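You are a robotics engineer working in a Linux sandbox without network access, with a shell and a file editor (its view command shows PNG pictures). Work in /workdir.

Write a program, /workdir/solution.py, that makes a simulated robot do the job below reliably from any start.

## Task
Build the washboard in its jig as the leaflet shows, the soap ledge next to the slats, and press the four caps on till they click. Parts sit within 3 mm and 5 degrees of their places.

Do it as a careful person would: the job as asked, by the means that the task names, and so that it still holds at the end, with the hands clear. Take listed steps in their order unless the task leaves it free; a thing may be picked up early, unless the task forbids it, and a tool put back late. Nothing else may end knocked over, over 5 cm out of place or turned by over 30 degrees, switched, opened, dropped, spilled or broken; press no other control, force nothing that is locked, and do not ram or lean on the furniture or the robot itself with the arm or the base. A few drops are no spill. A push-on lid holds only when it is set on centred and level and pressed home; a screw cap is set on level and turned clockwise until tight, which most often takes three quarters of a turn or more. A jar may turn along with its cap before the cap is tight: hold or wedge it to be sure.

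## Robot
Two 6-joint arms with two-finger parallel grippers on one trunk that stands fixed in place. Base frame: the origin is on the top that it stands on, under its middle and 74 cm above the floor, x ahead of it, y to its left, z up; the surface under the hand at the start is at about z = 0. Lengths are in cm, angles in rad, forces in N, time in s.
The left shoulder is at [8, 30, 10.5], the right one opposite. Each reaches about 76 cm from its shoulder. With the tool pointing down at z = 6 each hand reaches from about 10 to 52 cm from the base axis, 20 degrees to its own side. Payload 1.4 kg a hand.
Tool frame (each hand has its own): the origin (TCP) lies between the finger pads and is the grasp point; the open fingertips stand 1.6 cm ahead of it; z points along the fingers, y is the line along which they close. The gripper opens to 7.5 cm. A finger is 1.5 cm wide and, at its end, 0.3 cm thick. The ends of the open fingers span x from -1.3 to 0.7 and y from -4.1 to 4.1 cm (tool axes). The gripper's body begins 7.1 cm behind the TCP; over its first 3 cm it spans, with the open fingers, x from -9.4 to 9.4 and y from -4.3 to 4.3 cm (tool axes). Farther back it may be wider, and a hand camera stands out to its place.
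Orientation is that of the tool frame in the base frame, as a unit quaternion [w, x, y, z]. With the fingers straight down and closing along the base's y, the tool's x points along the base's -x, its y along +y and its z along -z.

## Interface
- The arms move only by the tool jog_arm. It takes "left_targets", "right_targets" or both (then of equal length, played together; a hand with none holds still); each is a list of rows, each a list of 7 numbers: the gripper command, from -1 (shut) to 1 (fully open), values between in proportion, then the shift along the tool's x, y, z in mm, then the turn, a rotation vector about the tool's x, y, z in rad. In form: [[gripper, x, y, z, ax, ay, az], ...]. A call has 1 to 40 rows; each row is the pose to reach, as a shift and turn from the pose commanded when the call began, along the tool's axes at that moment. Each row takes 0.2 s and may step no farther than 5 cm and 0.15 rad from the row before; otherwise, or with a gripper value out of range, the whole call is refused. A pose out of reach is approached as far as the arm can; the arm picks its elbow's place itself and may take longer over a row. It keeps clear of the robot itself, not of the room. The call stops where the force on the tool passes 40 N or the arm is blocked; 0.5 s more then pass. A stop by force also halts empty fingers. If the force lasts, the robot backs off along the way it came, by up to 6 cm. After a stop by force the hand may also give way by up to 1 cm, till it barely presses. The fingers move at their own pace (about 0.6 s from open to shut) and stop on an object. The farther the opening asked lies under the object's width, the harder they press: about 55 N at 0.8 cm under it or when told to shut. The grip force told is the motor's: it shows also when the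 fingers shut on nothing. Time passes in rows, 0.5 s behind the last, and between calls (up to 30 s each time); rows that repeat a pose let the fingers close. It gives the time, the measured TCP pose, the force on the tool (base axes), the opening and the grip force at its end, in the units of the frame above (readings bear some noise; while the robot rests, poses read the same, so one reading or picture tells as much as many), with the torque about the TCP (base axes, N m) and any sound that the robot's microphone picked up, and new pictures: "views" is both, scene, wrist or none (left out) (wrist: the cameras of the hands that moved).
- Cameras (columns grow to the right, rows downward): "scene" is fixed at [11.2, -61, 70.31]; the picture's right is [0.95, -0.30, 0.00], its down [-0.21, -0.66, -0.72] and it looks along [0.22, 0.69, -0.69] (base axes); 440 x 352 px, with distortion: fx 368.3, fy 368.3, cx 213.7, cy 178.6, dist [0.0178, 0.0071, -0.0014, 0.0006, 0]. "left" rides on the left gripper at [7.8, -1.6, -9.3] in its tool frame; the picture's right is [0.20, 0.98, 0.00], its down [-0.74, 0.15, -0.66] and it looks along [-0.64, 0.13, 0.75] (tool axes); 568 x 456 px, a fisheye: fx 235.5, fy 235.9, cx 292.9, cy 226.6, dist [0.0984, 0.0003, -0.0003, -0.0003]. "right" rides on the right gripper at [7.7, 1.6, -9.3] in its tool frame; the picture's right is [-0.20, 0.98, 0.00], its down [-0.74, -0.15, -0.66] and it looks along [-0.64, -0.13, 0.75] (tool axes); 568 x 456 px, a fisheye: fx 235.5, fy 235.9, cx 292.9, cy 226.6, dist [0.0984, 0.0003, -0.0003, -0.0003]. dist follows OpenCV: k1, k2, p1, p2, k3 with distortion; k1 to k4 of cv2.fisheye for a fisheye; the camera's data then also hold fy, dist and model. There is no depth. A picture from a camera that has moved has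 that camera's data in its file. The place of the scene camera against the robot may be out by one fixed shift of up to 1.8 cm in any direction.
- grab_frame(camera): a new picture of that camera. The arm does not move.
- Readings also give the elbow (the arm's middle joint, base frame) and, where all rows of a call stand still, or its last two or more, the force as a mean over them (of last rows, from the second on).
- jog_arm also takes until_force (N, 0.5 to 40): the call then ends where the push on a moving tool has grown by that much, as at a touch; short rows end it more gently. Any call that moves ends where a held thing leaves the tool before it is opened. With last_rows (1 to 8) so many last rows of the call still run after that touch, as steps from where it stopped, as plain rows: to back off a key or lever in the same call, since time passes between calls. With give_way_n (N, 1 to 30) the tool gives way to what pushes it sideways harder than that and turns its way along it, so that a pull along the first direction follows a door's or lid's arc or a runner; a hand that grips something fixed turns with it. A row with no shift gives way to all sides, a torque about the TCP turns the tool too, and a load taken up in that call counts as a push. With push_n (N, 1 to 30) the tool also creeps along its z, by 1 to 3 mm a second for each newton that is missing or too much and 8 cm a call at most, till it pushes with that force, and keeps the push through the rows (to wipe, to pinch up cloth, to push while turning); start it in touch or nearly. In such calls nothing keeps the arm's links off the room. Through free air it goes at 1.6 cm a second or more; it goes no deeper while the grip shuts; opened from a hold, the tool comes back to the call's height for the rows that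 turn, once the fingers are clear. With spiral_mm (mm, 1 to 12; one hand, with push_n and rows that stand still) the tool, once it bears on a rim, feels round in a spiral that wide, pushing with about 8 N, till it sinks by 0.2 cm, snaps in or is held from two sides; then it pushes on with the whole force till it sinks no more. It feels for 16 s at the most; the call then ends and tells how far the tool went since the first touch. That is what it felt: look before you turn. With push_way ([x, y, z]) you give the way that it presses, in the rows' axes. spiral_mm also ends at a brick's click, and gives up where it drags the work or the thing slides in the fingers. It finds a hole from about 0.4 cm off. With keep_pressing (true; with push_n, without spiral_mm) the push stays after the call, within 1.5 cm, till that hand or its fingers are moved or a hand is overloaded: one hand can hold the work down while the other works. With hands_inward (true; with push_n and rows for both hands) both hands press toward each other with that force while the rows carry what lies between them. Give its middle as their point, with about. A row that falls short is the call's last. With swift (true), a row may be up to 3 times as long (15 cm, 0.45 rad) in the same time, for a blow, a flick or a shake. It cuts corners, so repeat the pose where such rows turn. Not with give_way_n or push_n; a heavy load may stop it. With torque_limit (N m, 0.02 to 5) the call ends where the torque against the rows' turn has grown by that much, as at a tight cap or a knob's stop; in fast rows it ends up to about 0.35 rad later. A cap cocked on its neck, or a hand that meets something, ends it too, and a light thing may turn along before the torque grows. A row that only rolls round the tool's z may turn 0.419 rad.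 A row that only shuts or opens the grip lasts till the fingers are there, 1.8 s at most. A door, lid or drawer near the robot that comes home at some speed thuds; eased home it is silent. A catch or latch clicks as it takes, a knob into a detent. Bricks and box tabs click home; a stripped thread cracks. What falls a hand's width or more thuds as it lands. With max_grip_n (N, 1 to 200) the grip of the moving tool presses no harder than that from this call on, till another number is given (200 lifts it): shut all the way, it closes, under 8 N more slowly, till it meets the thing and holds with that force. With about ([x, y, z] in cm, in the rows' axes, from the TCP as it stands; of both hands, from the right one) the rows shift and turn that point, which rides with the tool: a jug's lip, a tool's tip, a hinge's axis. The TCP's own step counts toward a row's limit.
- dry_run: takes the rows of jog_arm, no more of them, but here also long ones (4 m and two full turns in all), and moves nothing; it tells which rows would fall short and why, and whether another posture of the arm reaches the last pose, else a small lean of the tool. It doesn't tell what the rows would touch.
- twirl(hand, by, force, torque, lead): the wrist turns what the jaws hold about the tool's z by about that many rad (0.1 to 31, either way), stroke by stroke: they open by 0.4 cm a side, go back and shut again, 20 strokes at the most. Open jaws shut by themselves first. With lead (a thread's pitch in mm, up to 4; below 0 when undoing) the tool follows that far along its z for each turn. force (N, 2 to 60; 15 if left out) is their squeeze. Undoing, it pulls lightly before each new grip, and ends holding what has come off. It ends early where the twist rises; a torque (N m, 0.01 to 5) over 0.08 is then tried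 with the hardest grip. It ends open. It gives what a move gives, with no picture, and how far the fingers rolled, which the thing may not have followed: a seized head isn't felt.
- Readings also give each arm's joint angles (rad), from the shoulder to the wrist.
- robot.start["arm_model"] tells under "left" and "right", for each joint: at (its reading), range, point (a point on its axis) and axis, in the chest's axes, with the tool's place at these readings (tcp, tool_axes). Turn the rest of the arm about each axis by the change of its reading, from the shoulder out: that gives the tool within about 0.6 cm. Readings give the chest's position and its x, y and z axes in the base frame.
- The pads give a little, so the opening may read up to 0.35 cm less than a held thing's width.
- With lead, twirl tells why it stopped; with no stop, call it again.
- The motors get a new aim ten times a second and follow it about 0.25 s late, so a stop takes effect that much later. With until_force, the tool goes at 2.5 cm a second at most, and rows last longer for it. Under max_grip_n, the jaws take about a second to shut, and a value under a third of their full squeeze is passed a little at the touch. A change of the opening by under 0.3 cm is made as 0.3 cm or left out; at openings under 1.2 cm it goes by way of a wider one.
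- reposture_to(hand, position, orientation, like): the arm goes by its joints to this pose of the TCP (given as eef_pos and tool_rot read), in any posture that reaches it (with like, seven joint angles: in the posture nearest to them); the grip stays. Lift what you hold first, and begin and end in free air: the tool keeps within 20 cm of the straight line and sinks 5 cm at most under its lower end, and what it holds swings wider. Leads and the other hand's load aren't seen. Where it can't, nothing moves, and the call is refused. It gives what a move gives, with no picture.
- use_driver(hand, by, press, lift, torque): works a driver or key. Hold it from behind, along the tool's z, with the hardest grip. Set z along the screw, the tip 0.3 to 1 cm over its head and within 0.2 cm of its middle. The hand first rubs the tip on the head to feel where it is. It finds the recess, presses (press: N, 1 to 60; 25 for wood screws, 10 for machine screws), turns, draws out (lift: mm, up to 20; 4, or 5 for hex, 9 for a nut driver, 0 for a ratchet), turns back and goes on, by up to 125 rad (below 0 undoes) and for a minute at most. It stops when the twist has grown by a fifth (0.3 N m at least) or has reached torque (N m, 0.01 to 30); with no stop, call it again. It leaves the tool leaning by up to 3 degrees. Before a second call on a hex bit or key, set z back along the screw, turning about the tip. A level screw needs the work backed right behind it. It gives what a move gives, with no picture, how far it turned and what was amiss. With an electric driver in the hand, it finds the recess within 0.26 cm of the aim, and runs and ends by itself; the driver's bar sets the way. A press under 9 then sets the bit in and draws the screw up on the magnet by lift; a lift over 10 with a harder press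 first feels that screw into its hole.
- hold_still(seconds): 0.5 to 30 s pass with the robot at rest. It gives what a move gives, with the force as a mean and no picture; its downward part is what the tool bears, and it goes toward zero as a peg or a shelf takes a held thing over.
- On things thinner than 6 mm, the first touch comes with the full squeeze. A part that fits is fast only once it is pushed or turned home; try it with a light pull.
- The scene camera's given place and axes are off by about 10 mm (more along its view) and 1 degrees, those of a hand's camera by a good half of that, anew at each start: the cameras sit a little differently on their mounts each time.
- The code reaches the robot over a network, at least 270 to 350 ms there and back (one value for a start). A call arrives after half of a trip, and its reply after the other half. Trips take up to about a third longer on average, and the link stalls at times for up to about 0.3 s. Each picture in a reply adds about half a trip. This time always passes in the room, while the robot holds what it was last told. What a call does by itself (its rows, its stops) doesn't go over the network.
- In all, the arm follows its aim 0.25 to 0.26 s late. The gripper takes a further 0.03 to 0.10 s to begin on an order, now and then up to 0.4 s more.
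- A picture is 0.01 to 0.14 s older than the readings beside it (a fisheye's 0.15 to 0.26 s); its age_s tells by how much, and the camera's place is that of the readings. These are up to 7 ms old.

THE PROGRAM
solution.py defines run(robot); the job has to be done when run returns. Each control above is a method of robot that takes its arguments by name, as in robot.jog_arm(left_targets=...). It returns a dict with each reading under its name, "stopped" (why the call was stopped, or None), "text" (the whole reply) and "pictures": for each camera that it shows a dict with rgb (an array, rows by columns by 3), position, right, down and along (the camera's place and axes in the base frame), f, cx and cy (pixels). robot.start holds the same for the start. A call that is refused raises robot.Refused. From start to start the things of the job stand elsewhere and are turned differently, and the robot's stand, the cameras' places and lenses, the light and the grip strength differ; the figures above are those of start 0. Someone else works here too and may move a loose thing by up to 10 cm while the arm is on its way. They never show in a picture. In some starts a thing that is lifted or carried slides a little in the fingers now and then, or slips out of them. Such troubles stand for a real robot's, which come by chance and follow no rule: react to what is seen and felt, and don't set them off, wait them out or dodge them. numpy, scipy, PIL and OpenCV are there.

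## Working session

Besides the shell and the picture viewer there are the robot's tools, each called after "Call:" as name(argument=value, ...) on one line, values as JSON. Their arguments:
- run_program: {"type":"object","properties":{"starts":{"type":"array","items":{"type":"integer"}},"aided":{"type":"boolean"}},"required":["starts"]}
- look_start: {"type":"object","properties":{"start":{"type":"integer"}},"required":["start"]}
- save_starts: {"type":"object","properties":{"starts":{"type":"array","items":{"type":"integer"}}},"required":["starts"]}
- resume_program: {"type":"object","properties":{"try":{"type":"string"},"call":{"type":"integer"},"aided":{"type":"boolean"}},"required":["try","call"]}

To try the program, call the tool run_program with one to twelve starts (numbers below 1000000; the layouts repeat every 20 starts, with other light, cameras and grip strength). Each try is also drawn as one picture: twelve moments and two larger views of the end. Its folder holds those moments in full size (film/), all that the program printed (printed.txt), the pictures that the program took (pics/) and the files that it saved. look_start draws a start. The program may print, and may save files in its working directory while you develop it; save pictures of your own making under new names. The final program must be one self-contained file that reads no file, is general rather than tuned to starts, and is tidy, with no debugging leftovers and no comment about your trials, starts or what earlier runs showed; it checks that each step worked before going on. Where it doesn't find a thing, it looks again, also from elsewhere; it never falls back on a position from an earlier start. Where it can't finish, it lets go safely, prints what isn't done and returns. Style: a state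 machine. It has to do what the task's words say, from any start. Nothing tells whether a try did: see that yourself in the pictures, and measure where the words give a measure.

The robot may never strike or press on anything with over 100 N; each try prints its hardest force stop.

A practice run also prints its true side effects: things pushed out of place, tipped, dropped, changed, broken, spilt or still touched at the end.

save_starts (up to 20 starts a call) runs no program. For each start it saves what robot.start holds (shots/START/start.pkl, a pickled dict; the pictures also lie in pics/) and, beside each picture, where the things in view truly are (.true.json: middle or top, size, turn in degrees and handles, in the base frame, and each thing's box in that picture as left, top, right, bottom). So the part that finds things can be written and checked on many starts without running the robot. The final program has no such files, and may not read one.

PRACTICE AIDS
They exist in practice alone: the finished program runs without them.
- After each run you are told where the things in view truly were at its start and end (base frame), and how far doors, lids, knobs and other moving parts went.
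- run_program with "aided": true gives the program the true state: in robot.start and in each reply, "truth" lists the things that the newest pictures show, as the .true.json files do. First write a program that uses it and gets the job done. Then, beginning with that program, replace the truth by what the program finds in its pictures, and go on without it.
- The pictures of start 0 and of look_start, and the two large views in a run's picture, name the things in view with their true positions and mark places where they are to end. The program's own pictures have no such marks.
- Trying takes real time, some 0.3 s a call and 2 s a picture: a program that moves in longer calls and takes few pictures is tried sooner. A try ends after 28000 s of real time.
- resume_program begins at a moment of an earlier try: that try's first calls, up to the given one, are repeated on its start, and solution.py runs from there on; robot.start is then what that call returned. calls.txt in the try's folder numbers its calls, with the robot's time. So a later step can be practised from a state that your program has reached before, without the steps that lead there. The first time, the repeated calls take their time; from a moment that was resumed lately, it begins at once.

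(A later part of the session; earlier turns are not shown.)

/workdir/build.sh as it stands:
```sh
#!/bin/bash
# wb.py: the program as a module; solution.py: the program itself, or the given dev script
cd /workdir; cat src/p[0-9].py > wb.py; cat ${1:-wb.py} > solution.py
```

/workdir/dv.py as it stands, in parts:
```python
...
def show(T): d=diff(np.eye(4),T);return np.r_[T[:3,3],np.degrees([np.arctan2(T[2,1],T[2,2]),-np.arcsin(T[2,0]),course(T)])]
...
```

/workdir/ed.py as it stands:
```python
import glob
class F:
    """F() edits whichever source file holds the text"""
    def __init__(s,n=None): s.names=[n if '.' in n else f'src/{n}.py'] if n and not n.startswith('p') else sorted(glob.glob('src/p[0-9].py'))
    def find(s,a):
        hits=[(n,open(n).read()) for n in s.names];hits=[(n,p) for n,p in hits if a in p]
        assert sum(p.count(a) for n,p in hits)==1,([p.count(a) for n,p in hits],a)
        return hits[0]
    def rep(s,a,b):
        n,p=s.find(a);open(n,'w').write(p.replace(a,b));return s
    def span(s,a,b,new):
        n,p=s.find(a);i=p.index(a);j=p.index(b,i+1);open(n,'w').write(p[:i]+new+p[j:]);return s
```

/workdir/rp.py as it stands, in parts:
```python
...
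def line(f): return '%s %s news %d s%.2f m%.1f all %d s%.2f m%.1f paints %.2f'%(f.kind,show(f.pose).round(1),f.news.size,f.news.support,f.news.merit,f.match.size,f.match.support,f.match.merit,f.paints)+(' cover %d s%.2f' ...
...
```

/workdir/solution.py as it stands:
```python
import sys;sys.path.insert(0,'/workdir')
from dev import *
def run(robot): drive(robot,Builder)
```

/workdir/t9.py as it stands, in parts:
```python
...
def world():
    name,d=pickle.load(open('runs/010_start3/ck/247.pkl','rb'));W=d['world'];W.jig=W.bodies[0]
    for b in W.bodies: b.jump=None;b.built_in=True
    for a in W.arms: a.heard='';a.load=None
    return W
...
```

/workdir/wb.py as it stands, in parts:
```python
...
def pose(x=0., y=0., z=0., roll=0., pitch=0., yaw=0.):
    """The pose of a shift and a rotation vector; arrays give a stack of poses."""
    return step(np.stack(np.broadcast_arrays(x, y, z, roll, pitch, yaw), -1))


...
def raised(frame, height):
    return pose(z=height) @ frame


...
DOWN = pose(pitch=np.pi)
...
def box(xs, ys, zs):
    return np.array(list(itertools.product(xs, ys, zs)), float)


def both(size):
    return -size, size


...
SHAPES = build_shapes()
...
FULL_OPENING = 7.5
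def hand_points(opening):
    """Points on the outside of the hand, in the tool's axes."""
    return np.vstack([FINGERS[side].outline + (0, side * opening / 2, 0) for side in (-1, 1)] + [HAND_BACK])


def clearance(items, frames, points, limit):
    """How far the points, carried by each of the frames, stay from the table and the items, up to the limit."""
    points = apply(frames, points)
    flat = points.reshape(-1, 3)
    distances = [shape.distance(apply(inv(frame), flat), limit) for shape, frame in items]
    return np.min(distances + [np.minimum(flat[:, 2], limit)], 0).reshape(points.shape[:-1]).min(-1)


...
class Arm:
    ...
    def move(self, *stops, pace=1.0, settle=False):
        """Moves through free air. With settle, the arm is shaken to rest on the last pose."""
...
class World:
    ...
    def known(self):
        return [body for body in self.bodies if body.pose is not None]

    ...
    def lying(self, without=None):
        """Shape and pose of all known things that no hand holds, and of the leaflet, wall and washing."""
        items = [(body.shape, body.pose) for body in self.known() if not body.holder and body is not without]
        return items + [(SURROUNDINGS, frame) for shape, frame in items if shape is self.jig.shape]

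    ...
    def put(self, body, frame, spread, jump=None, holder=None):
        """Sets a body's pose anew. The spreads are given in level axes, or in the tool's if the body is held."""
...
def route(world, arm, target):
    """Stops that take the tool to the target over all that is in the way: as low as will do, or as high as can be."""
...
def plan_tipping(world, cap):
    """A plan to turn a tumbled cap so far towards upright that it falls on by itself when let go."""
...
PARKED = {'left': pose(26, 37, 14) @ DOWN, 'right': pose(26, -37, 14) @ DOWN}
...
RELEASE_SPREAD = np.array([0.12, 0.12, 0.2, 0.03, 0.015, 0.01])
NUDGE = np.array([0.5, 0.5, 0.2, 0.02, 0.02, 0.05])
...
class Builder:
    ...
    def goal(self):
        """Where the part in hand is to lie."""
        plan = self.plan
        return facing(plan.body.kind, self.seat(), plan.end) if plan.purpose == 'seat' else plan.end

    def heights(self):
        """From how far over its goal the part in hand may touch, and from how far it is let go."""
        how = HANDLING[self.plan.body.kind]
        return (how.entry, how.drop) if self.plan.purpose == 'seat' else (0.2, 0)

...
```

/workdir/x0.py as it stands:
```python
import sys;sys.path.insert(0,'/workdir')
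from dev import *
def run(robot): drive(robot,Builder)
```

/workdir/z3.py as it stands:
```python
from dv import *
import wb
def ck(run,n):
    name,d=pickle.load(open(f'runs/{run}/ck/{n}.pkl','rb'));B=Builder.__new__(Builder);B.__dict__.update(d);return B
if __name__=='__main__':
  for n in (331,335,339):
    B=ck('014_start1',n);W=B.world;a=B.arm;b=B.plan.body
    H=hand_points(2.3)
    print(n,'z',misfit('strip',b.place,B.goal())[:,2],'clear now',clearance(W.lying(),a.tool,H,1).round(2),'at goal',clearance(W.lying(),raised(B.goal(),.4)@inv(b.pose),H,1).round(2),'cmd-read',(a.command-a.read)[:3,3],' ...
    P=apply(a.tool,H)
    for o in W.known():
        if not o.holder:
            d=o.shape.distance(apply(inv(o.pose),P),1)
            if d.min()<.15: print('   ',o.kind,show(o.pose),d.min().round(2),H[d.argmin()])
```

View /workdir/v/a.png

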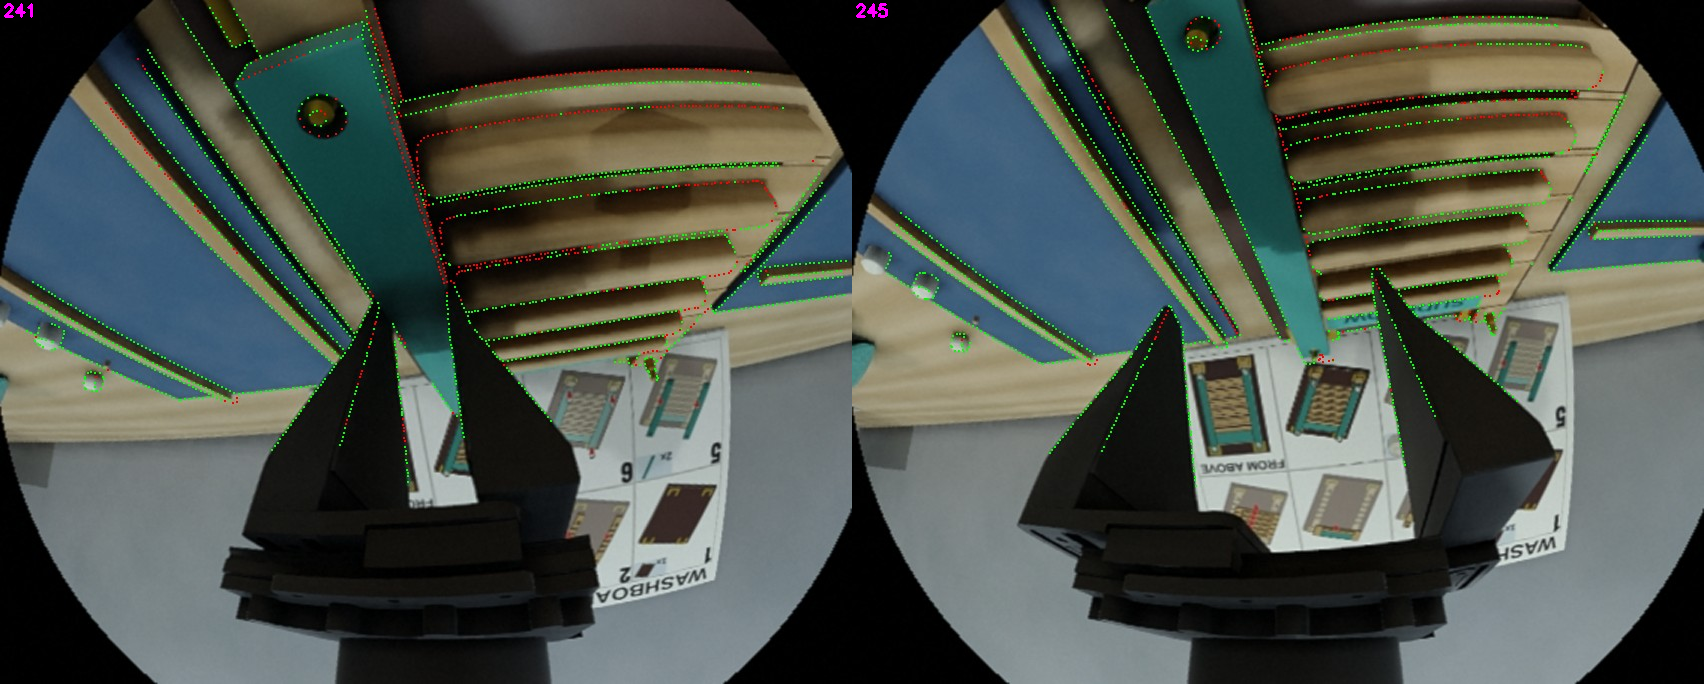

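```bash
cd /workdir && cat > q1.py <<'EOF'
from rp import *
B=ck('033_start34',360);W=B.world
for b in W.bodies: b.shape=SHAPES[b.kind]
W.put(B.plan.body,B.plan.body.place,.1)
c=[b for b in W.known() if b.kind=='cap' and b.tumbled][0];print(show(c.pose).round(2))
p=plan_tipping(W,c);print(p and p.cost)
c.pose=raised(c.pose,.3);p=plan_tipping(W,c);print(p and p.cost)
B=ck('033_start44',248);W=B.world;a=W.arms[0];print(show(W.jig.pose).round(1))
rows=a.line(a.tool,raised(PARKED['left'],4),.5);print(clearance(W.lying(),rows,hand_points(7.5),5).round(1))
EOF
python q1.py; sed -n '/^def ck/,/^[a-z]/p' z3.py
```

```text
[  38.02  -42.71    1.23 -179.72   -0.07 -179.07]
None
0.8214679479060296
[ 33.6 -12.1  -0.    0.    0.   -1. ]
[ 5.   5.   5.   5.   5.   5.   5.   5.   5.   5.   5.   5.   5.   5.   5.   5.   5.   5.   5.   5.   5.   5.   5.   5.   5.   5.   4.4  3.5  2.6  1.8  1.   0.3 -0.1]
def ck(run,n):
    name,d=pickle.load(open(f'runs/{run}/ck/{n}.pkl','rb'));B=Builder.__new__(Builder);B.__dict__.update(d);return B
if __name__=='__main__':
```

```bash
cd /workdir && cat > e1.py <<'EOF'
from ed import F
f=F()
f.rep('''PARKED = {'left': pose(26, 37, 14) @ DOWN, 'right': pose(26, -37, 14) @ DOWN}
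''','')
f.rep('''            if self.arm is not arm and np.linalg.norm((self.arm.read - PARKED[self.arm.name])[:3, 3]) > 4:
                self.arm.opening = FULL_OPENING
                self.arm.move(*route(self.world, self.arm, PARKED[self.arm.name]))
''','''            place = parking(self.world, self.arm)
            if self.arm is not arm and np.linalg.norm((self.arm.tool - place)[:3, 3]) > 3:
                self.arm.opening = FULL_OPENING
                self.arm.move(*route(self.world, self.arm, place))
''')
f.rep('''def patch(x, y''','''def parking(world, arm):
    """Where an arm waits: far out to its own side, but clear of the wall."""
    left = 32 if world.jig.pose is None else min(37, world.jig.pose[1, 3] + WALL_Y - 10)
    return pose(26, left if arm.name == 'left' else -37, 14) @ DOWN


def patch(x, y''')
f.rep("(box(both(50), (55, 60), (0, 50)), 'white', 0)","(box(both(50), (WALL_Y, WALL_Y + 5), (0, 50)), 'white', 0)")
f.rep("NAME_X = 8.75\n","NAME_X = 8.75\nWALL_Y = 55\n")
f.rep('''        world.put(body, raised(body.place, -self.heights()[1] * 2 / 3), RELEASE_SPREAD, NUDGE)''','''        world.put(body, self.goal() if self.heights()[1] else body.place, RELEASE_SPREAD, NUDGE)''')
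EOF
python e1.py && ./build.sh x0.py && python -c "import wb"
```

```text
(no output)
```

Call:
run_program(starts=[43,46,47,48,49,50,52,55,57,58,64,84])

```text
start 43: the program ran to its end; ended at 1132 s after 382 calls; force stops 0; side effects: none; picture: runs/034_start43/film.png
truly, at the start (base frame, cm): notched stile middle [35.5, 28.6, 3.3], turned -88.0 degrees; cover strip middle [35.4, 33.8, 2.1], turned -88.0 degrees; notched stile middle [35.9, 18.2, 3.3], turned -88.0 degrees; cover strip middle [35.7, 23.4, 2.1], turned -88.0 degrees; ribbed slat middle [25.8, -24.8, 2.4], turned -91.0 degrees; ribbed slat middle [30.2, -24.8, 2.4], turned -91.0 degrees; ribbed slat middle [34.6, -24.9, 2.4], turned -91.0 degrees; ribbed slat middle [39.0, -25.0, 2.4], turned -91.0 degrees; ribbed slat middle [43.4, -25.0, 2.4], turned -91.0 degrees; name board middle [49.7, -25.1, 2.4], turned -91.0 degrees; stud cap middle [28.4, -36.3, 1.6], turned -147.0 degrees; stud cap middle [32.2, -37.7, 1.6], turned 89.0 degrees; stud cap middle [37.2, -37.7, 1.6], turned 89.0 degrees; stud cap middle [44.4, -38.9, 1.6], turned 22.0 degrees; slat board middle [38.4, -28.0, 0.8], turned -91.0 degrees; stile board middle [35.6, 26.0, 0.8], turned -88.0 degrees
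truly, at the end (base frame, cm): notched stile middle [38.5, 5.3, 3.5], turned -90.0 degrees; cover strip middle [39.7, 5.4, 3.9], turned -90.0 degrees; notched stile middle [38.5, -9.3, 3.5], turned -90.0 degrees; cover strip middle [39.8, -9.3, 3.9], turned -90.0 degrees; ribbed slat middle [30.8, -2.0, 3.4], turned -90.0 degrees; ribbed slat middle [39.8, -2.0, 3.4], turned -90.0 degrees; ribbed slat middle [42.8, -1.9, 3.4], turned -90.0 degrees; ribbed slat middle [36.8, -1.9, 3.4], turned -90.0 degrees; ribbed slat middle [33.8, -2.0, 3.4], turned -90.0 degrees; name board middle [47.2, -2.0, 3.4], turned -90.0 degrees; stud cap middle [51.3, 5.3, 5.1], turned -147.0 degrees; stud cap middle [28.1, -9.3, 5.1], turned 87.0 degrees; stud cap middle [28.1, 5.4, 5.1], turned 87.0 degrees; stud cap middle [51.3, -9.3, 5.1], turned 19.0 degrees; stile board middle [35.6, 26.0, 0.8], turned -88.0 degrees; slat board middle [38.3, -28.0, 0.8], turned -91.0 degrees

start 46: the program ran to its end; ended at 1190 s after 385 calls; force stops 0; side effects: none; picture: runs/034_start46/film.png
truly, at the start (base frame, cm): notched stile middle [30.4, 26.0, 3.3], turned -86.0 degrees; cover strip middle [30.0, 31.2, 2.1], turned -86.0 degrees; notched stile middle [31.1, 15.7, 3.3], turned -86.0 degrees; cover strip middle [30.8, 20.9, 2.1], turned -86.0 degrees; ribbed slat middle [21.2, -25.0, 2.4], turned -90.0 degrees; ribbed slat middle [25.6, -25.0, 2.4], turned -90.0 degrees; ribbed slat middle [30.0, -25.0, 2.4], turned -90.0 degrees; ribbed slat middle [34.4, -25.0, 2.4], turned -90.0 degrees; ribbed slat middle [38.8, -25.0, 2.4], turned -90.0 degrees; name board middle [45.1, -25.0, 2.4], turned -90.0 degrees; stud cap middle [21.1, -36.6, 1.6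], turned -89.0 degrees; stud cap middle [27.8, -37.8, 1.6], turned 90.0 degrees; stud cap middle [32.8, -37.8, 1.6], turned 90.0 degrees; stud cap middle [40.9, -37.2, 1.6], turned -115.0 degrees; slat board middle [33.8, -28.0, 0.8], turned -90.0 degrees; stile board middle [30.6, 23.4, 0.8], turned -86.0 degrees
truly, at the end (base frame, cm): notched stile middle [33.5, 5.3, 3.5], turned -90.0 degrees; cover strip middle [34.6, 5.4, 3.9], turned -90.0 degrees; notched stile middle [33.4, -9.3, 3.5], turned -90.0 degrees; cover strip middle [34.7, -9.4, 3.9], turned -90.0 degrees; ribbed slat middle [25.7, -1.9, 3.4], turned -90.0 degrees; ribbed slat middle [28.8, -1.9, 3.4], turned -90.0 degrees; ribbed slat middle [31.7, -1.9, 3.4], turned -90.0 degrees; ribbed slat middle [37.7, -1.9, 3.4], turned -90.0 degrees; ribbed slat middle [34.8, -1.9, 3.4], turned -90.0 degrees; name board middle [42.2, -2.0, 3.4], turned -90.0 degrees; stud cap middle [23.0, -9.3, 5.1], turned -92.0 degrees; stud cap middle [46.2, -9.3, 5.1], turned 88.0 degrees; stud cap middle [23.1, 5.3, 5.1], turned 89.0 degrees; stud cap middle [46.3, 5.3, 5.1], turned -115.0 degrees; slat board middle [33.8, -28.0, 0.8], turned -90.0 degrees; stile board middle [30.6, 23.4, 0.8], turned -86.0 degrees

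start 47: the program ran to its end; ended at 1246 s after 408 calls; force stops 0; side effects: none; picture: runs/034_start47/film.png
truly, at the start (base frame, cm): notched stile middle [35.7, 21.7, 3.3], turned -91.0 degrees; cover strip middle [35.8, 26.9, 2.1], turned -91.0 degrees; notched stile middle [35.5, 11.3, 3.3], turned -91.0 degrees; cover strip middle [35.6, 16.5, 2.1], turned -91.0 degrees; ribbed slat middle [25.5, -30.8, 2.4], turned -87.0 degrees; ribbed slat middle [29.9, -30.6, 2.4], turned -87.0 degrees; ribbed slat middle [34.3, -30.4, 2.4], turned -87.0 degrees; ribbed slat middle [38.7, -30.2, 2.4], turned -87.0 degrees; ribbed slat middle [43.1, -30.0, 2.4], turned -87.0 degrees; name board middle [49.4, -29.7, 2.4], turned -87.0 degrees; stud cap middle [27.7, -43.5, 1.6], turned 93.0 degrees; stud cap middle [32.7, -43.3, 1.6], turned 93.0 degrees; stud cap middle [37.7, -43.1, 1.6], turned 93.0 degrees; stud cap middle [42.5, -40.9, 1.6], turned -98.0 degrees; slat board middle [38.2, -33.2, 0.8], turned -87.0 degrees; stile board middle [35.7, 19.1, 0.8], turned -91.0 degrees
truly, at the end (base frame, cm): notched stile middle [38.5, 0.3, 3.5], turned -90.0 degrees; cover strip middle [39.7, 0.3, 3.9], turned -90.0 degrees; notched stile middle [38.5, -14.3, 3.5], turned -90.0 degrees; cover strip middle [39.7, -14.4, 3.9], turned -90.0 degrees; ribbed slat middle [30.8, -6.9, 3.4], turned -90.0 degrees; ribbed slat middle [36.8, -6.9, 3.4], turned -90.0 degrees; ribbed slat middle [42.9, -6.9, 3.4], turned -90.0 degrees; ribbed slat middle [39.9, -7.0, 3.4], turned -90.0 degrees; ribbed slat middle [33.9, -6.9, 3.4], turned -90.0 degrees; name board middle [47.3, -7.0, 3.4], turned -90.0 degrees; stud cap middle [28.1, -14.3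, 5.1], turned 89.0 degrees; stud cap middle [28.1, 0.4, 5.1], turned 92.0 degrees; stud cap middle [51.3, -14.3, 5.1], turned 98.0 degrees; stud cap middle [51.3, 0.3, 5.1], turned -100.0 degrees; slat board middle [38.2, -33.3, 0.8], turned -87.0 degrees; stile board middle [35.7, 19.1, 0.8], turned -91.0 degrees

start 48: the program ran to its end; ended at 1153 s after 386 calls; force stops 0; side effects: none; picture: runs/034_start48/film.png
truly, at the start (base frame, cm): notched stile middle [37.8, 26.9, 3.3], turned -86.0 degrees; cover strip middle [37.5, 32.1, 2.1], turned -86.0 degrees; notched stile middle [38.5, 16.5, 3.3], turned -86.0 degrees; cover strip middle [38.2, 21.7, 2.1], turned -86.0 degrees; ribbed slat middle [25.6, -25.7, 2.4], turned -90.0 degrees; ribbed slat middle [30.0, -25.7, 2.4], turned -90.0 degrees; ribbed slat middle [34.4, -25.6, 2.4], turned -90.0 degrees; ribbed slat middle [38.8, -25.6, 2.4], turned -90.0 degrees; ribbed slat middle [43.2, -25.6, 2.4], turned -90.0 degrees; name board middle [49.5, -25.6, 2.4], turned -90.0 degrees; stud cap middle [27.2, -38.5, 1.6], turned 90.0 degrees; stud cap middle [32.2, -38.4, 1.6], turned 90.0 degrees; stud cap middle [37.2, -38.4, 1.6], turned 90.0 degrees; stud cap middle [42.2, -38.4, 1.6], turned 90.0 degrees; slat board middle [38.2, -28.6, 0.8], turned -90.0 degrees; stile board middle [38.0, 24.3, 0.8], turned -86.0 degrees
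truly, at the end (base frame, cm): notched stile middle [38.5, 5.3, 3.5], turned -90.0 degrees; cover strip middle [39.7, 5.3, 3.9], turned -90.0 degrees; notched stile middle [38.5, -9.3, 3.5], turned -90.0 degrees; cover strip middle [39.8, -9.3, 3.9], turned -90.0 degrees; ribbed slat middle [30.9, -2.0, 3.4], turned -90.0 degrees; ribbed slat middle [33.9, -2.0, 3.4], turned -90.0 degrees; ribbed slat middle [42.8, -2.0, 3.4], turned -90.0 degrees; ribbed slat middle [39.8, -2.0, 3.4], turned -90.0 degrees; ribbed slat middle [36.9, -2.0, 3.4], turned -90.0 degrees; name board middle [47.3, -2.0, 3.4], turned -90.0 degrees; stud cap middle [51.3, 5.3, 5.1], turned 87.0 degrees; stud cap middle [28.1, -9.3, 5.1], turned 84.0 degrees; stud cap middle [51.3, -9.3, 5.1], turned 88.0 degrees; stud cap middle [28.1, 5.3, 5.1], turned 89.0 degrees; slat board middle [38.2, -28.6, 0.8], turned -90.0 degrees; stile board middle [38.0, 24.3, 0.8], turned -86.0 degrees

start 49: the program ran to its end; ended at 1284 s after 431 calls; force stops 0; side effects: none; picture: runs/034_start49/film.png
truly, at the start (base frame, cm): notched stile middle [30.6, 29.9, 3.3], turned -88.0 degrees; cover strip middle [30.5, 35.1, 2.1], turned -88.0 degrees; notched stile middle [30.9, 19.5, 3.3], turned -88.0 degrees; cover strip middle [30.8, 24.7, 2.1], turned -88.0 degrees; ribbed slat middle [21.2, -20.0, 2.4], turned -90.0 degrees; ribbed slat middle [25.6, -20.0, 2.4], turned -90.0 degrees; ribbed slat middle [30.0, -20.0, 2.4], turned -90.0 degrees; ribbed slat middle [34.4, -20.0, 2.4], turned -90.0 degrees; ribbed slat middle [38.8, -20.0, 2.4], turned -90.0 degrees; name board middle [45.1, -20.0, 2.4], turned -90.0 degrees; stud cap middle [23.7, -31.6, 1.6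], turned -14.0 degrees; stud cap middle [27.8, -32.8, 1.6], turned 90.0 degrees; stud cap middle [32.8, -32.8, 1.6], turned 90.0 degrees; stud cap middle [37.8, -34.8, 1.6], turned 147.0 degrees; stile board middle [30.7, 27.3, 0.8], turned -88.0 degrees; slat board middle [33.8, -23.0, 0.8], turned -90.0 degrees
truly, at the end (base frame, cm): notched stile middle [33.5, 10.3, 3.5], turned -90.0 degrees; cover strip middle [34.7, -4.4, 3.9], turned 90.0 degrees; notched stile middle [33.5, -4.3, 3.5], turned -90.0 degrees; cover strip middle [34.6, 10.3, 3.9], turned -90.0 degrees; ribbed slat middle [25.8, 3.0, 3.4], turned -90.0 degrees; ribbed slat middle [28.8, 3.0, 3.4], turned -90.0 degrees; ribbed slat middle [34.8, 3.0, 3.4], turned -90.0 degrees; ribbed slat middle [37.8, 3.0, 3.4], turned -90.0 degrees; ribbed slat middle [31.8, 3.1, 3.4], turned -90.0 degrees; name board middle [42.3, 3.0, 3.4], turned -90.0 degrees; stud cap middle [46.3, 10.3, 5.1], turned -27.0 degrees; stud cap middle [23.1, -4.3, 5.1], turned 89.0 degrees; stud cap middle [46.3, -4.3, 5.1], turned 92.0 degrees; stud cap middle [23.1, 10.3, 5.1], turned 147.0 degrees; stile board middle [30.7, 27.3, 0.8], turned -88.0 degrees; slat board middle [33.8, -23.0, 0.8], turned -90.0 degrees

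start 50: the program ran to its end; ended at 1154 s after 383 calls; force stops 0; side effects: none; picture: runs/034_start50/film.png
truly, at the start (base frame, cm): notched stile middle [38.8, 25.1, 3.3], turned -90.0 degrees; cover strip middle [38.8, 30.3, 2.1], turned -90.0 degrees; notched stile middle [25.6, 13.3, 2.9], turned 91.0 degrees; cover strip middle [38.8, 19.9, 2.1], turned -90.0 degrees; ribbed slat middle [26.2, -25.0, 2.4], turned -90.0 degrees; ribbed slat middle [30.6, -25.0, 2.4], turned -90.0 degrees; ribbed slat middle [35.0, -25.0, 2.4], turned -90.0 degrees; ribbed slat middle [39.4, -25.0, 2.4], turned -90.0 degrees; ribbed slat middle [43.8, -25.0, 2.4], turned -90.0 degrees; name board middle [50.1, -25.0, 2.4], turned -90.0 degrees; stud cap middle [27.8, -37.8, 1.6], turned 90.0 degrees; stud cap middle [34.2, -37.3, 1.6], turned 19.0 degrees; stud cap middle [37.8, -37.8, 1.6], turned 90.0 degrees; stud cap middle [42.8, -37.8, 1.6], turned 90.0 degrees; slat board middle [38.8, -28.0, 0.8], turned -90.0 degrees; stile board middle [38.8, 22.5, 0.8], turned -90.0 degrees
truly, at the end (base frame, cm): notched stile middle [38.5, -9.3, 3.5], turned -90.0 degrees; cover strip middle [39.7, 5.3, 3.9], turned -90.0 degrees; notched stile middle [38.5, 5.3, 3.5], turned -90.0 degrees; cover strip middle [39.7, -9.4, 3.9], turned -90.0 degrees; ribbed slat middle [30.8, -2.0, 3.4], turned -90.0 degrees; ribbed slat middle [36.9, -1.9, 3.4], turned -90.0 degrees; ribbed slat middle [42.8, -1.9, 3.4], turned -90.0 degrees; ribbed slat middle [39.8, -1.9, 3.4], turned -90.0 degrees; ribbed slat middle [33.9, -2.0, 3.4], turned -90.0 degrees; name board middle [47.3, -2.0, 3.4], turned -90.0 degrees; stud cap middle [28.1, -9.3, 5.1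], turned 91.0 degrees; stud cap middle [28.1, 5.3, 5.1], turned 20.0 degrees; stud cap middle [51.3, -9.3, 5.1], turned 90.0 degrees; stud cap middle [51.3, 5.3, 5.1], turned 89.0 degrees; slat board middle [38.8, -28.0, 0.8], turned -90.0 degrees; stile board middle [38.8, 22.5, 0.8], turned -90.0 degrees

start 52: the program ran to its end; ended at 1371 s after 456 calls; force stops 0; side effects: none; picture: runs/034_start52/film.png
truly, at the start (base frame, cm): notched stile middle [29.2, 31.3, 3.3], turned -87.0 degrees; cover strip middle [37.0, 36.2, 2.1], turned -86.0 degrees; notched stile middle [38.0, 20.7, 3.3], turned -86.0 degrees; cover strip middle [37.7, 25.8, 2.1], turned -86.0 degrees; ribbed slat middle [26.2, -20.0, 2.4], turned -90.0 degrees; ribbed slat middle [30.6, -20.0, 2.4], turned -90.0 degrees; ribbed slat middle [35.0, -20.0, 2.4], turned -90.0 degrees; ribbed slat middle [39.4, -20.0, 2.4], turned -90.0 degrees; ribbed slat middle [43.8, -20.0, 2.4], turned -90.0 degrees; name board middle [50.1, -20.0, 2.4], turned -90.0 degrees; stud cap middle [27.8, -32.8, 1.6], turned 90.0 degrees; stud cap middle [32.8, -32.8, 1.6], turned 90.0 degrees; stud cap middle [37.8, -32.8, 1.6], turned 90.0 degrees; stud cap middle [42.8, -32.8, 1.6], turned 90.0 degrees; stile board middle [37.5, 28.4, 0.8], turned -86.0 degrees; slat board middle [38.8, -23.0, 0.8], turned -90.0 degrees
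truly, at the end (base frame, cm): notched stile middle [38.6, 10.3, 3.5], turned -90.0 degrees; cover strip middle [39.8, 10.3, 3.9], turned -90.0 degrees; notched stile middle [38.6, -4.3, 3.5], turned -90.0 degrees; cover strip middle [39.8, -4.4, 3.9], turned -90.0 degrees; ribbed slat middle [30.9, 3.1, 3.4], turned -90.0 degrees; ribbed slat middle [33.9, 3.1, 3.4], turned -90.0 degrees; ribbed slat middle [42.9, 3.0, 3.4], turned -90.0 degrees; ribbed slat middle [39.9, 3.0, 3.4], turned -90.0 degrees; ribbed slat middle [36.9, 3.0, 3.4], turned -90.0 degrees; name board middle [47.3, 3.0, 3.4], turned -90.0 degrees; stud cap middle [51.4, 10.3, 5.1], turned 90.0 degrees; stud cap middle [28.2, -4.3, 5.1], turned 92.0 degrees; stud cap middle [51.4, -4.3, 5.1], turned 93.0 degrees; stud cap middle [28.2, 10.3, 5.1], turned 91.0 degrees; stile board middle [37.5, 28.4, 0.8], turned -86.0 degrees; slat board middle [38.8, -23.0, 0.8], turned -90.0 degrees

start 55: the program ran to its end; ended at 1265 s after 429 calls; force stops 0; side effects: none; picture: runs/034_start55/film.png
truly, at the start (base frame, cm): notched stile middle [36.3, 31.3, 3.3], turned -78.0 degrees; cover strip middle [35.2, 36.4, 2.1], turned -78.0 degrees; notched stile middle [33.2, 20.4, 3.3], turned -77.0 degrees; cover strip middle [37.3, 26.2, 2.1], turned -78.0 degrees; ribbed slat middle [26.2, -20.0, 2.4], turned -90.0 degrees; ribbed slat middle [30.6, -20.0, 2.4], turned -90.0 degrees; ribbed slat middle [35.0, -20.0, 2.4], turned -90.0 degrees; ribbed slat middle [39.4, -20.0, 2.4], turned -90.0 degrees; ribbed slat middle [43.8, -20.0, 2.4], turned -90.0 degrees; name board middle [50.1, -20.0, 2.4], turned -90.0 degrees; stud cap middle [27.8, -32.8, 1.6],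 turned 90.0 degrees; stud cap middle [33.9, -32.2, 1.6], turned 58.0 degrees; stud cap middle [39.2, -31.8, 1.6], turned -32.0 degrees; stud cap middle [42.8, -32.8, 1.6], turned 90.0 degrees; stile board middle [36.8, 28.7, 0.8], turned -78.0 degrees; slat board middle [38.8, -23.0, 0.8], turned -90.0 degrees
truly, at the end (base frame, cm): notched stile middle [38.6, -4.3, 3.5], turned -90.0 degrees; cover strip middle [39.7, 10.3, 3.9], turned -90.0 degrees; notched stile middle [38.6, 10.3, 3.5], turned -90.0 degrees; cover strip middle [39.8, -4.3, 3.9], turned -90.0 degrees; ribbed slat middle [30.9, 3.0, 3.4], turned -90.0 degrees; ribbed slat middle [36.9, 3.0, 3.4], turned -90.0 degrees; ribbed slat middle [42.9, 3.0, 3.4], turned -90.0 degrees; ribbed slat middle [39.9, 3.0, 3.4], turned -90.0 degrees; ribbed slat middle [33.9, 3.0, 3.4], turned -90.0 degrees; name board middle [47.3, 3.0, 3.4], turned -90.0 degrees; stud cap middle [51.4, 10.3, 5.1], turned 91.0 degrees; stud cap middle [28.2, -4.3, 5.1], turned 60.0 degrees; stud cap middle [51.4, -4.3, 5.1], turned -35.0 degrees; stud cap middle [28.2, 10.3, 5.1], turned 91.0 degrees; stile board middle [36.8, 28.7, 0.8], turned -78.0 degrees; slat board middle [38.8, -23.0, 0.8], turned -90.0 degrees

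start 57: the program ran to its end; ended at 1481 s after 503 calls; force stops 0; side effects: none; picture: runs/034_start57/film.png
truly, at the start (base frame, cm): notched stile middle [37.7, 31.9, 3.3], turned -99.0 degrees; cover strip middle [38.5, 37.0, 2.1], turned -99.0 degrees; notched stile middle [36.2, 21.6, 3.3], turned -99.0 degrees; cover strip middle [36.9, 26.7, 2.1], turned -99.0 degrees; ribbed slat middle [26.2, -20.0, 2.4], turned -90.0 degrees; ribbed slat middle [30.6, -20.0, 2.4], turned -90.0 degrees; ribbed slat middle [35.0, -20.0, 2.4], turned -90.0 degrees; ribbed slat middle [39.4, -20.0, 2.4], turned -90.0 degrees; ribbed slat middle [43.8, -20.0, 2.4], turned -90.0 degrees; name board middle [50.1, -20.0, 2.4], turned -90.0 degrees; stud cap middle [27.8, -32.8, 1.6], turned 90.0 degrees; stud cap middle [32.8, -32.8, 1.6], turned 90.0 degrees; stud cap middle [38.8, -31.8, 1.6], turned -148.0 degrees; stud cap middle [43.4, -37.7, 0.8], turned -93.0 degrees; stile board middle [37.3, 29.3, 0.8], turned -99.0 degrees; slat board middle [38.8, -23.0, 0.8], turned -90.0 degrees
truly, at the end (base frame, cm): notched stile middle [38.5, -4.3, 3.5], turned -90.0 degrees; cover strip middle [39.8, -4.3, 3.9], turned -90.0 degrees; notched stile middle [38.5, 10.3, 3.5], turned -90.0 degrees; cover strip middle [39.8, 10.3, 3.9], turned -90.0 degrees; ribbed slat middle [30.8, 3.0, 3.4], turned -90.0 degrees; ribbed slat middle [33.8, 3.0, 3.4], turned -90.0 degrees; ribbed slat middle [39.8, 3.1, 3.4], turned -90.0 degrees; ribbed slat middle [42.8, 3.1, 3.4], turned -90.0 degrees; ribbed slat middle [36.8, 3.1, 3.4], turned -90.0 degrees; name board middle [47.3, 3.1, 3.4], turned -90.0 degrees; stud cap middle [51.3, 10.3, 5.1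], turned 94.0 degrees; stud cap middle [51.3, -4.3, 5.1], turned 77.0 degrees; stud cap middle [28.1, 10.3, 5.1], turned -148.0 degrees; stud cap middle [28.1, -4.3, 5.1], turned 55.0 degrees; stile board middle [37.3, 29.3, 0.8], turned -99.0 degrees; slat board middle [38.8, -23.1, 0.8], turned -90.0 degrees

start 58: the program ran to its end; ended at 1291 s after 421 calls; force stops 0; side effects: none; picture: runs/034_start58/film.png
truly, at the start (base frame, cm): notched stile middle [27.3, 32.5, 3.3], turned -88.0 degrees; cover strip middle [27.1, 37.7, 2.1], turned -88.0 degrees; notched stile middle [27.6, 22.2, 3.3], turned -88.0 degrees; cover strip middle [27.4, 27.4, 2.1], turned -88.0 degrees; ribbed slat middle [16.2, -20.0, 2.4], turned -90.0 degrees; ribbed slat middle [20.6, -20.0, 2.4], turned -90.0 degrees; ribbed slat middle [25.0, -20.0, 2.4], turned -90.0 degrees; ribbed slat middle [29.4, -20.0, 2.4], turned -90.0 degrees; ribbed slat middle [33.8, -20.0, 2.4], turned -90.0 degrees; name board middle [40.1, -20.0, 2.4], turned -90.0 degrees; stud cap middle [17.8, -32.8, 1.6], turned 90.0 degrees; stud cap middle [22.8, -32.8, 1.6], turned 90.0 degrees; stud cap middle [27.8, -32.8, 1.6], turned 90.0 degrees; stud cap middle [31.9, -32.0, 1.6], turned -95.0 degrees; stile board middle [27.4, 29.9, 0.8], turned -88.0 degrees; slat board middle [28.8, -23.0, 0.8], turned -90.0 degrees
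truly, at the end (base frame, cm): notched stile middle [28.5, 10.3, 3.5], turned -90.0 degrees; cover strip middle [29.8, -4.4, 3.9], turned 90.0 degrees; notched stile middle [28.5, -4.3, 3.5], turned -90.0 degrees; cover strip middle [29.7, 10.3, 3.9], turned -90.0 degrees; ribbed slat middle [23.9, 3.0, 3.4], turned -90.0 degrees; ribbed slat middle [20.9, 3.0, 3.4], turned -90.0 degrees; ribbed slat middle [26.8, 3.0, 3.4], turned -90.0 degrees; ribbed slat middle [29.9, 3.0, 3.4], turned -90.0 degrees; ribbed slat middle [32.9, 3.0, 3.4], turned -90.0 degrees; name board middle [37.3, 3.0, 3.4], turned -90.0 degrees; stud cap middle [41.3, -4.3, 5.1], turned 74.0 degrees; stud cap middle [41.3, 10.3, 5.1], turned 73.0 degrees; stile board middle [27.4, 29.9, 0.8], turned -88.0 degrees; slat board middle [28.8, -23.0, 0.8], turned -90.0 degrees; teal t-shirt middle [22.2, -59.9, 3.5], its own corners (two of the hem, then the upper outer ends) [[24.7, -65.9, 0.1], [19.9, -60.8, 0.1], [23.3, -49.3, 0.1], [26.1, -57.5, 0.1]], the middle of its top edge [24.3, -58.3, 7.7], 17% lying open; washboard jig middle [28.5, 3.0, 1.3], turned -90.0 degrees

start 64: the program ran to its end; ended at 1157 s after 394 calls; force stops 0; side effects: none; picture: runs/034_start64/film.png
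truly, at the start (base frame, cm): notched stile middle [32.9, 14.2, 3.3], turned -87.0 degrees; cover strip middle [32.6, 19.4, 2.1], turned -87.0 degrees; notched stile middle [23.1, 1.8, 3.2], turned -89.0 degrees; cover strip middle [33.2, 9.0, 2.1], turned -87.0 degrees; ribbed slat middle [21.2, -35.0, 2.4], turned -90.0 degrees; ribbed slat middle [25.6, -35.0, 2.4], turned -90.0 degrees; ribbed slat middle [30.0, -35.0, 2.4], turned -90.0 degrees; ribbed slat middle [34.4, -35.0, 2.4], turned -90.0 degrees; ribbed slat middle [38.8, -35.0, 2.4], turned -90.0 degrees; name board middle [45.1, -35.0, 2.4], turned -90.0 degrees; stud cap middle [22.8, -47.8, 1.6], turned 90.0 degrees; stud cap middle [29.2, -46.5, 1.6], turned 140.0 degrees; stud cap middle [32.8, -47.8, 1.6], turned 90.0 degrees; stud cap middle [39.2, -49.3, 1.6], turned 67.0 degrees; teal t-shirt middle [27.2, -74.9, 3.5], its own corners (two of the hem, then the upper outer ends) [[29.7, -80.9, 0.1], [24.9, -75.8, 0.1], [28.3, -64.3, 0.1], [31.1, -72.5, 0.1]], the middle of its top edge [29.3, -73.3, 7.7], 17% lying open; stile board middle [33.0, 11.6, 0.8], turned -87.0 degrees
truly, at the end (base frame, cm): notched stile middle [33.5, -4.7, 3.5], turned -90.0 degrees; cover strip middle [34.6, -4.6, 3.9], turned -90.0 degrees; notched stile middle [33.5, -19.3, 3.5], turned -90.0 degrees; cover strip middle [34.8, -19.3, 3.9], turned -90.0 degrees; ribbed slat middle [25.8, -12.0, 3.4], turned -90.0 degrees; ribbed slat middle [28.8, -12.0, 3.4], turned -90.0 degrees; ribbed slat middle [31.8, -12.1, 3.4], turned -90.0 degrees; ribbed slat middle [34.8, -11.9, 3.4], turned -90.0 degrees; ribbed slat middle [37.8, -12.0, 3.4], turned -90.0 degrees; name board middle [42.3, -12.0, 3.4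], turned -90.0 degrees; stud cap middle [23.1, -19.3, 5.1], turned 88.0 degrees; stud cap middle [23.1, -4.7, 5.1], turned 138.0 degrees; stud cap middle [46.3, -4.7, 5.1], turned 93.0 degrees; stud cap middle [46.3, -19.3, 5.1], turned 65.0 degrees; slat board middle [33.8, -38.0, 0.8], turned -90.0 degrees; stile board middle [33.0, 11.6, 0.8], turned -87.0 degrees

start 84: the program ran to its end; ended at 1104 s after 365 calls; force stops 0; side effects: none; picture: runs/034_start84/film.png
truly, at the start (base frame, cm): notched stile middle [32.9, 14.2, 3.3], turned -87.0 degrees; cover strip middle [32.6, 19.4, 2.1], turned -87.0 degrees; notched stile middle [23.1, 1.8, 3.2], turned -89.0 degrees; cover strip middle [33.2, 9.0, 2.1], turned -87.0 degrees; ribbed slat middle [21.2, -35.0, 2.4], turned -90.0 degrees; ribbed slat middle [25.6, -35.0, 2.4], turned -90.0 degrees; ribbed slat middle [30.0, -35.0, 2.4], turned -90.0 degrees; ribbed slat middle [34.4, -35.0, 2.4], turned -90.0 degrees; ribbed slat middle [38.8, -35.0, 2.4], turned -90.0 degrees; name board middle [45.1, -35.0, 2.4], turned -90.0 degrees; stud cap middle [22.8, -47.8, 1.6], turned 90.0 degrees; stud cap middle [29.2, -46.5, 1.6], turned 140.0 degrees; stud cap middle [32.8, -47.8, 1.6], turned 90.0 degrees; stud cap middle [39.2, -49.3, 1.6], turned 67.0 degrees; teal t-shirt middle [27.2, -74.9, 3.5], its own corners (two of the hem, then the upper outer ends) [[29.7, -80.9, 0.1], [24.9, -75.8, 0.1], [28.3, -64.3, 0.1], [31.1, -72.5, 0.1]], the middle of its top edge [29.3, -73.3, 7.7], 17% lying open; stile board middle [33.0, 11.6, 0.8], turned -87.0 degrees
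truly, at the end (base frame, cm): notched stile middle [33.5, -4.7, 3.5], turned -90.0 degrees; cover strip middle [34.7, -4.7, 3.9], turned -90.0 degrees; notched stile middle [33.4, -19.3, 3.5], turned -90.0 degrees; cover strip middle [34.7, -19.3, 3.9], turned -90.0 degrees; ribbed slat middle [25.8, -12.1, 3.4], turned -90.0 degrees; ribbed slat middle [28.8, -12.1, 3.4], turned -90.0 degrees; ribbed slat middle [31.8, -12.1, 3.4], turned -90.0 degrees; ribbed slat middle [34.8, -12.0, 3.4], turned -90.0 degrees; ribbed slat middle [37.8, -12.0, 3.4], turned -90.0 degrees; name board middle [42.2, -12.0, 3.4], turned -90.0 degrees; stud cap middle [23.0, -19.3, 5.1], turned 90.0 degrees; stud cap middle [23.1, -4.7, 5.1], turned 137.0 degrees; stud cap middle [46.3, -4.7, 5.1], turned 92.0 degrees; stud cap middle [46.2, -19.3, 5.1], turned 65.0 degrees; slat board middle [33.8, -38.0, 0.8], turned -90.0 degrees; stile board middle [33.0, 11.6, 0.8], turned -87.0 degrees
```

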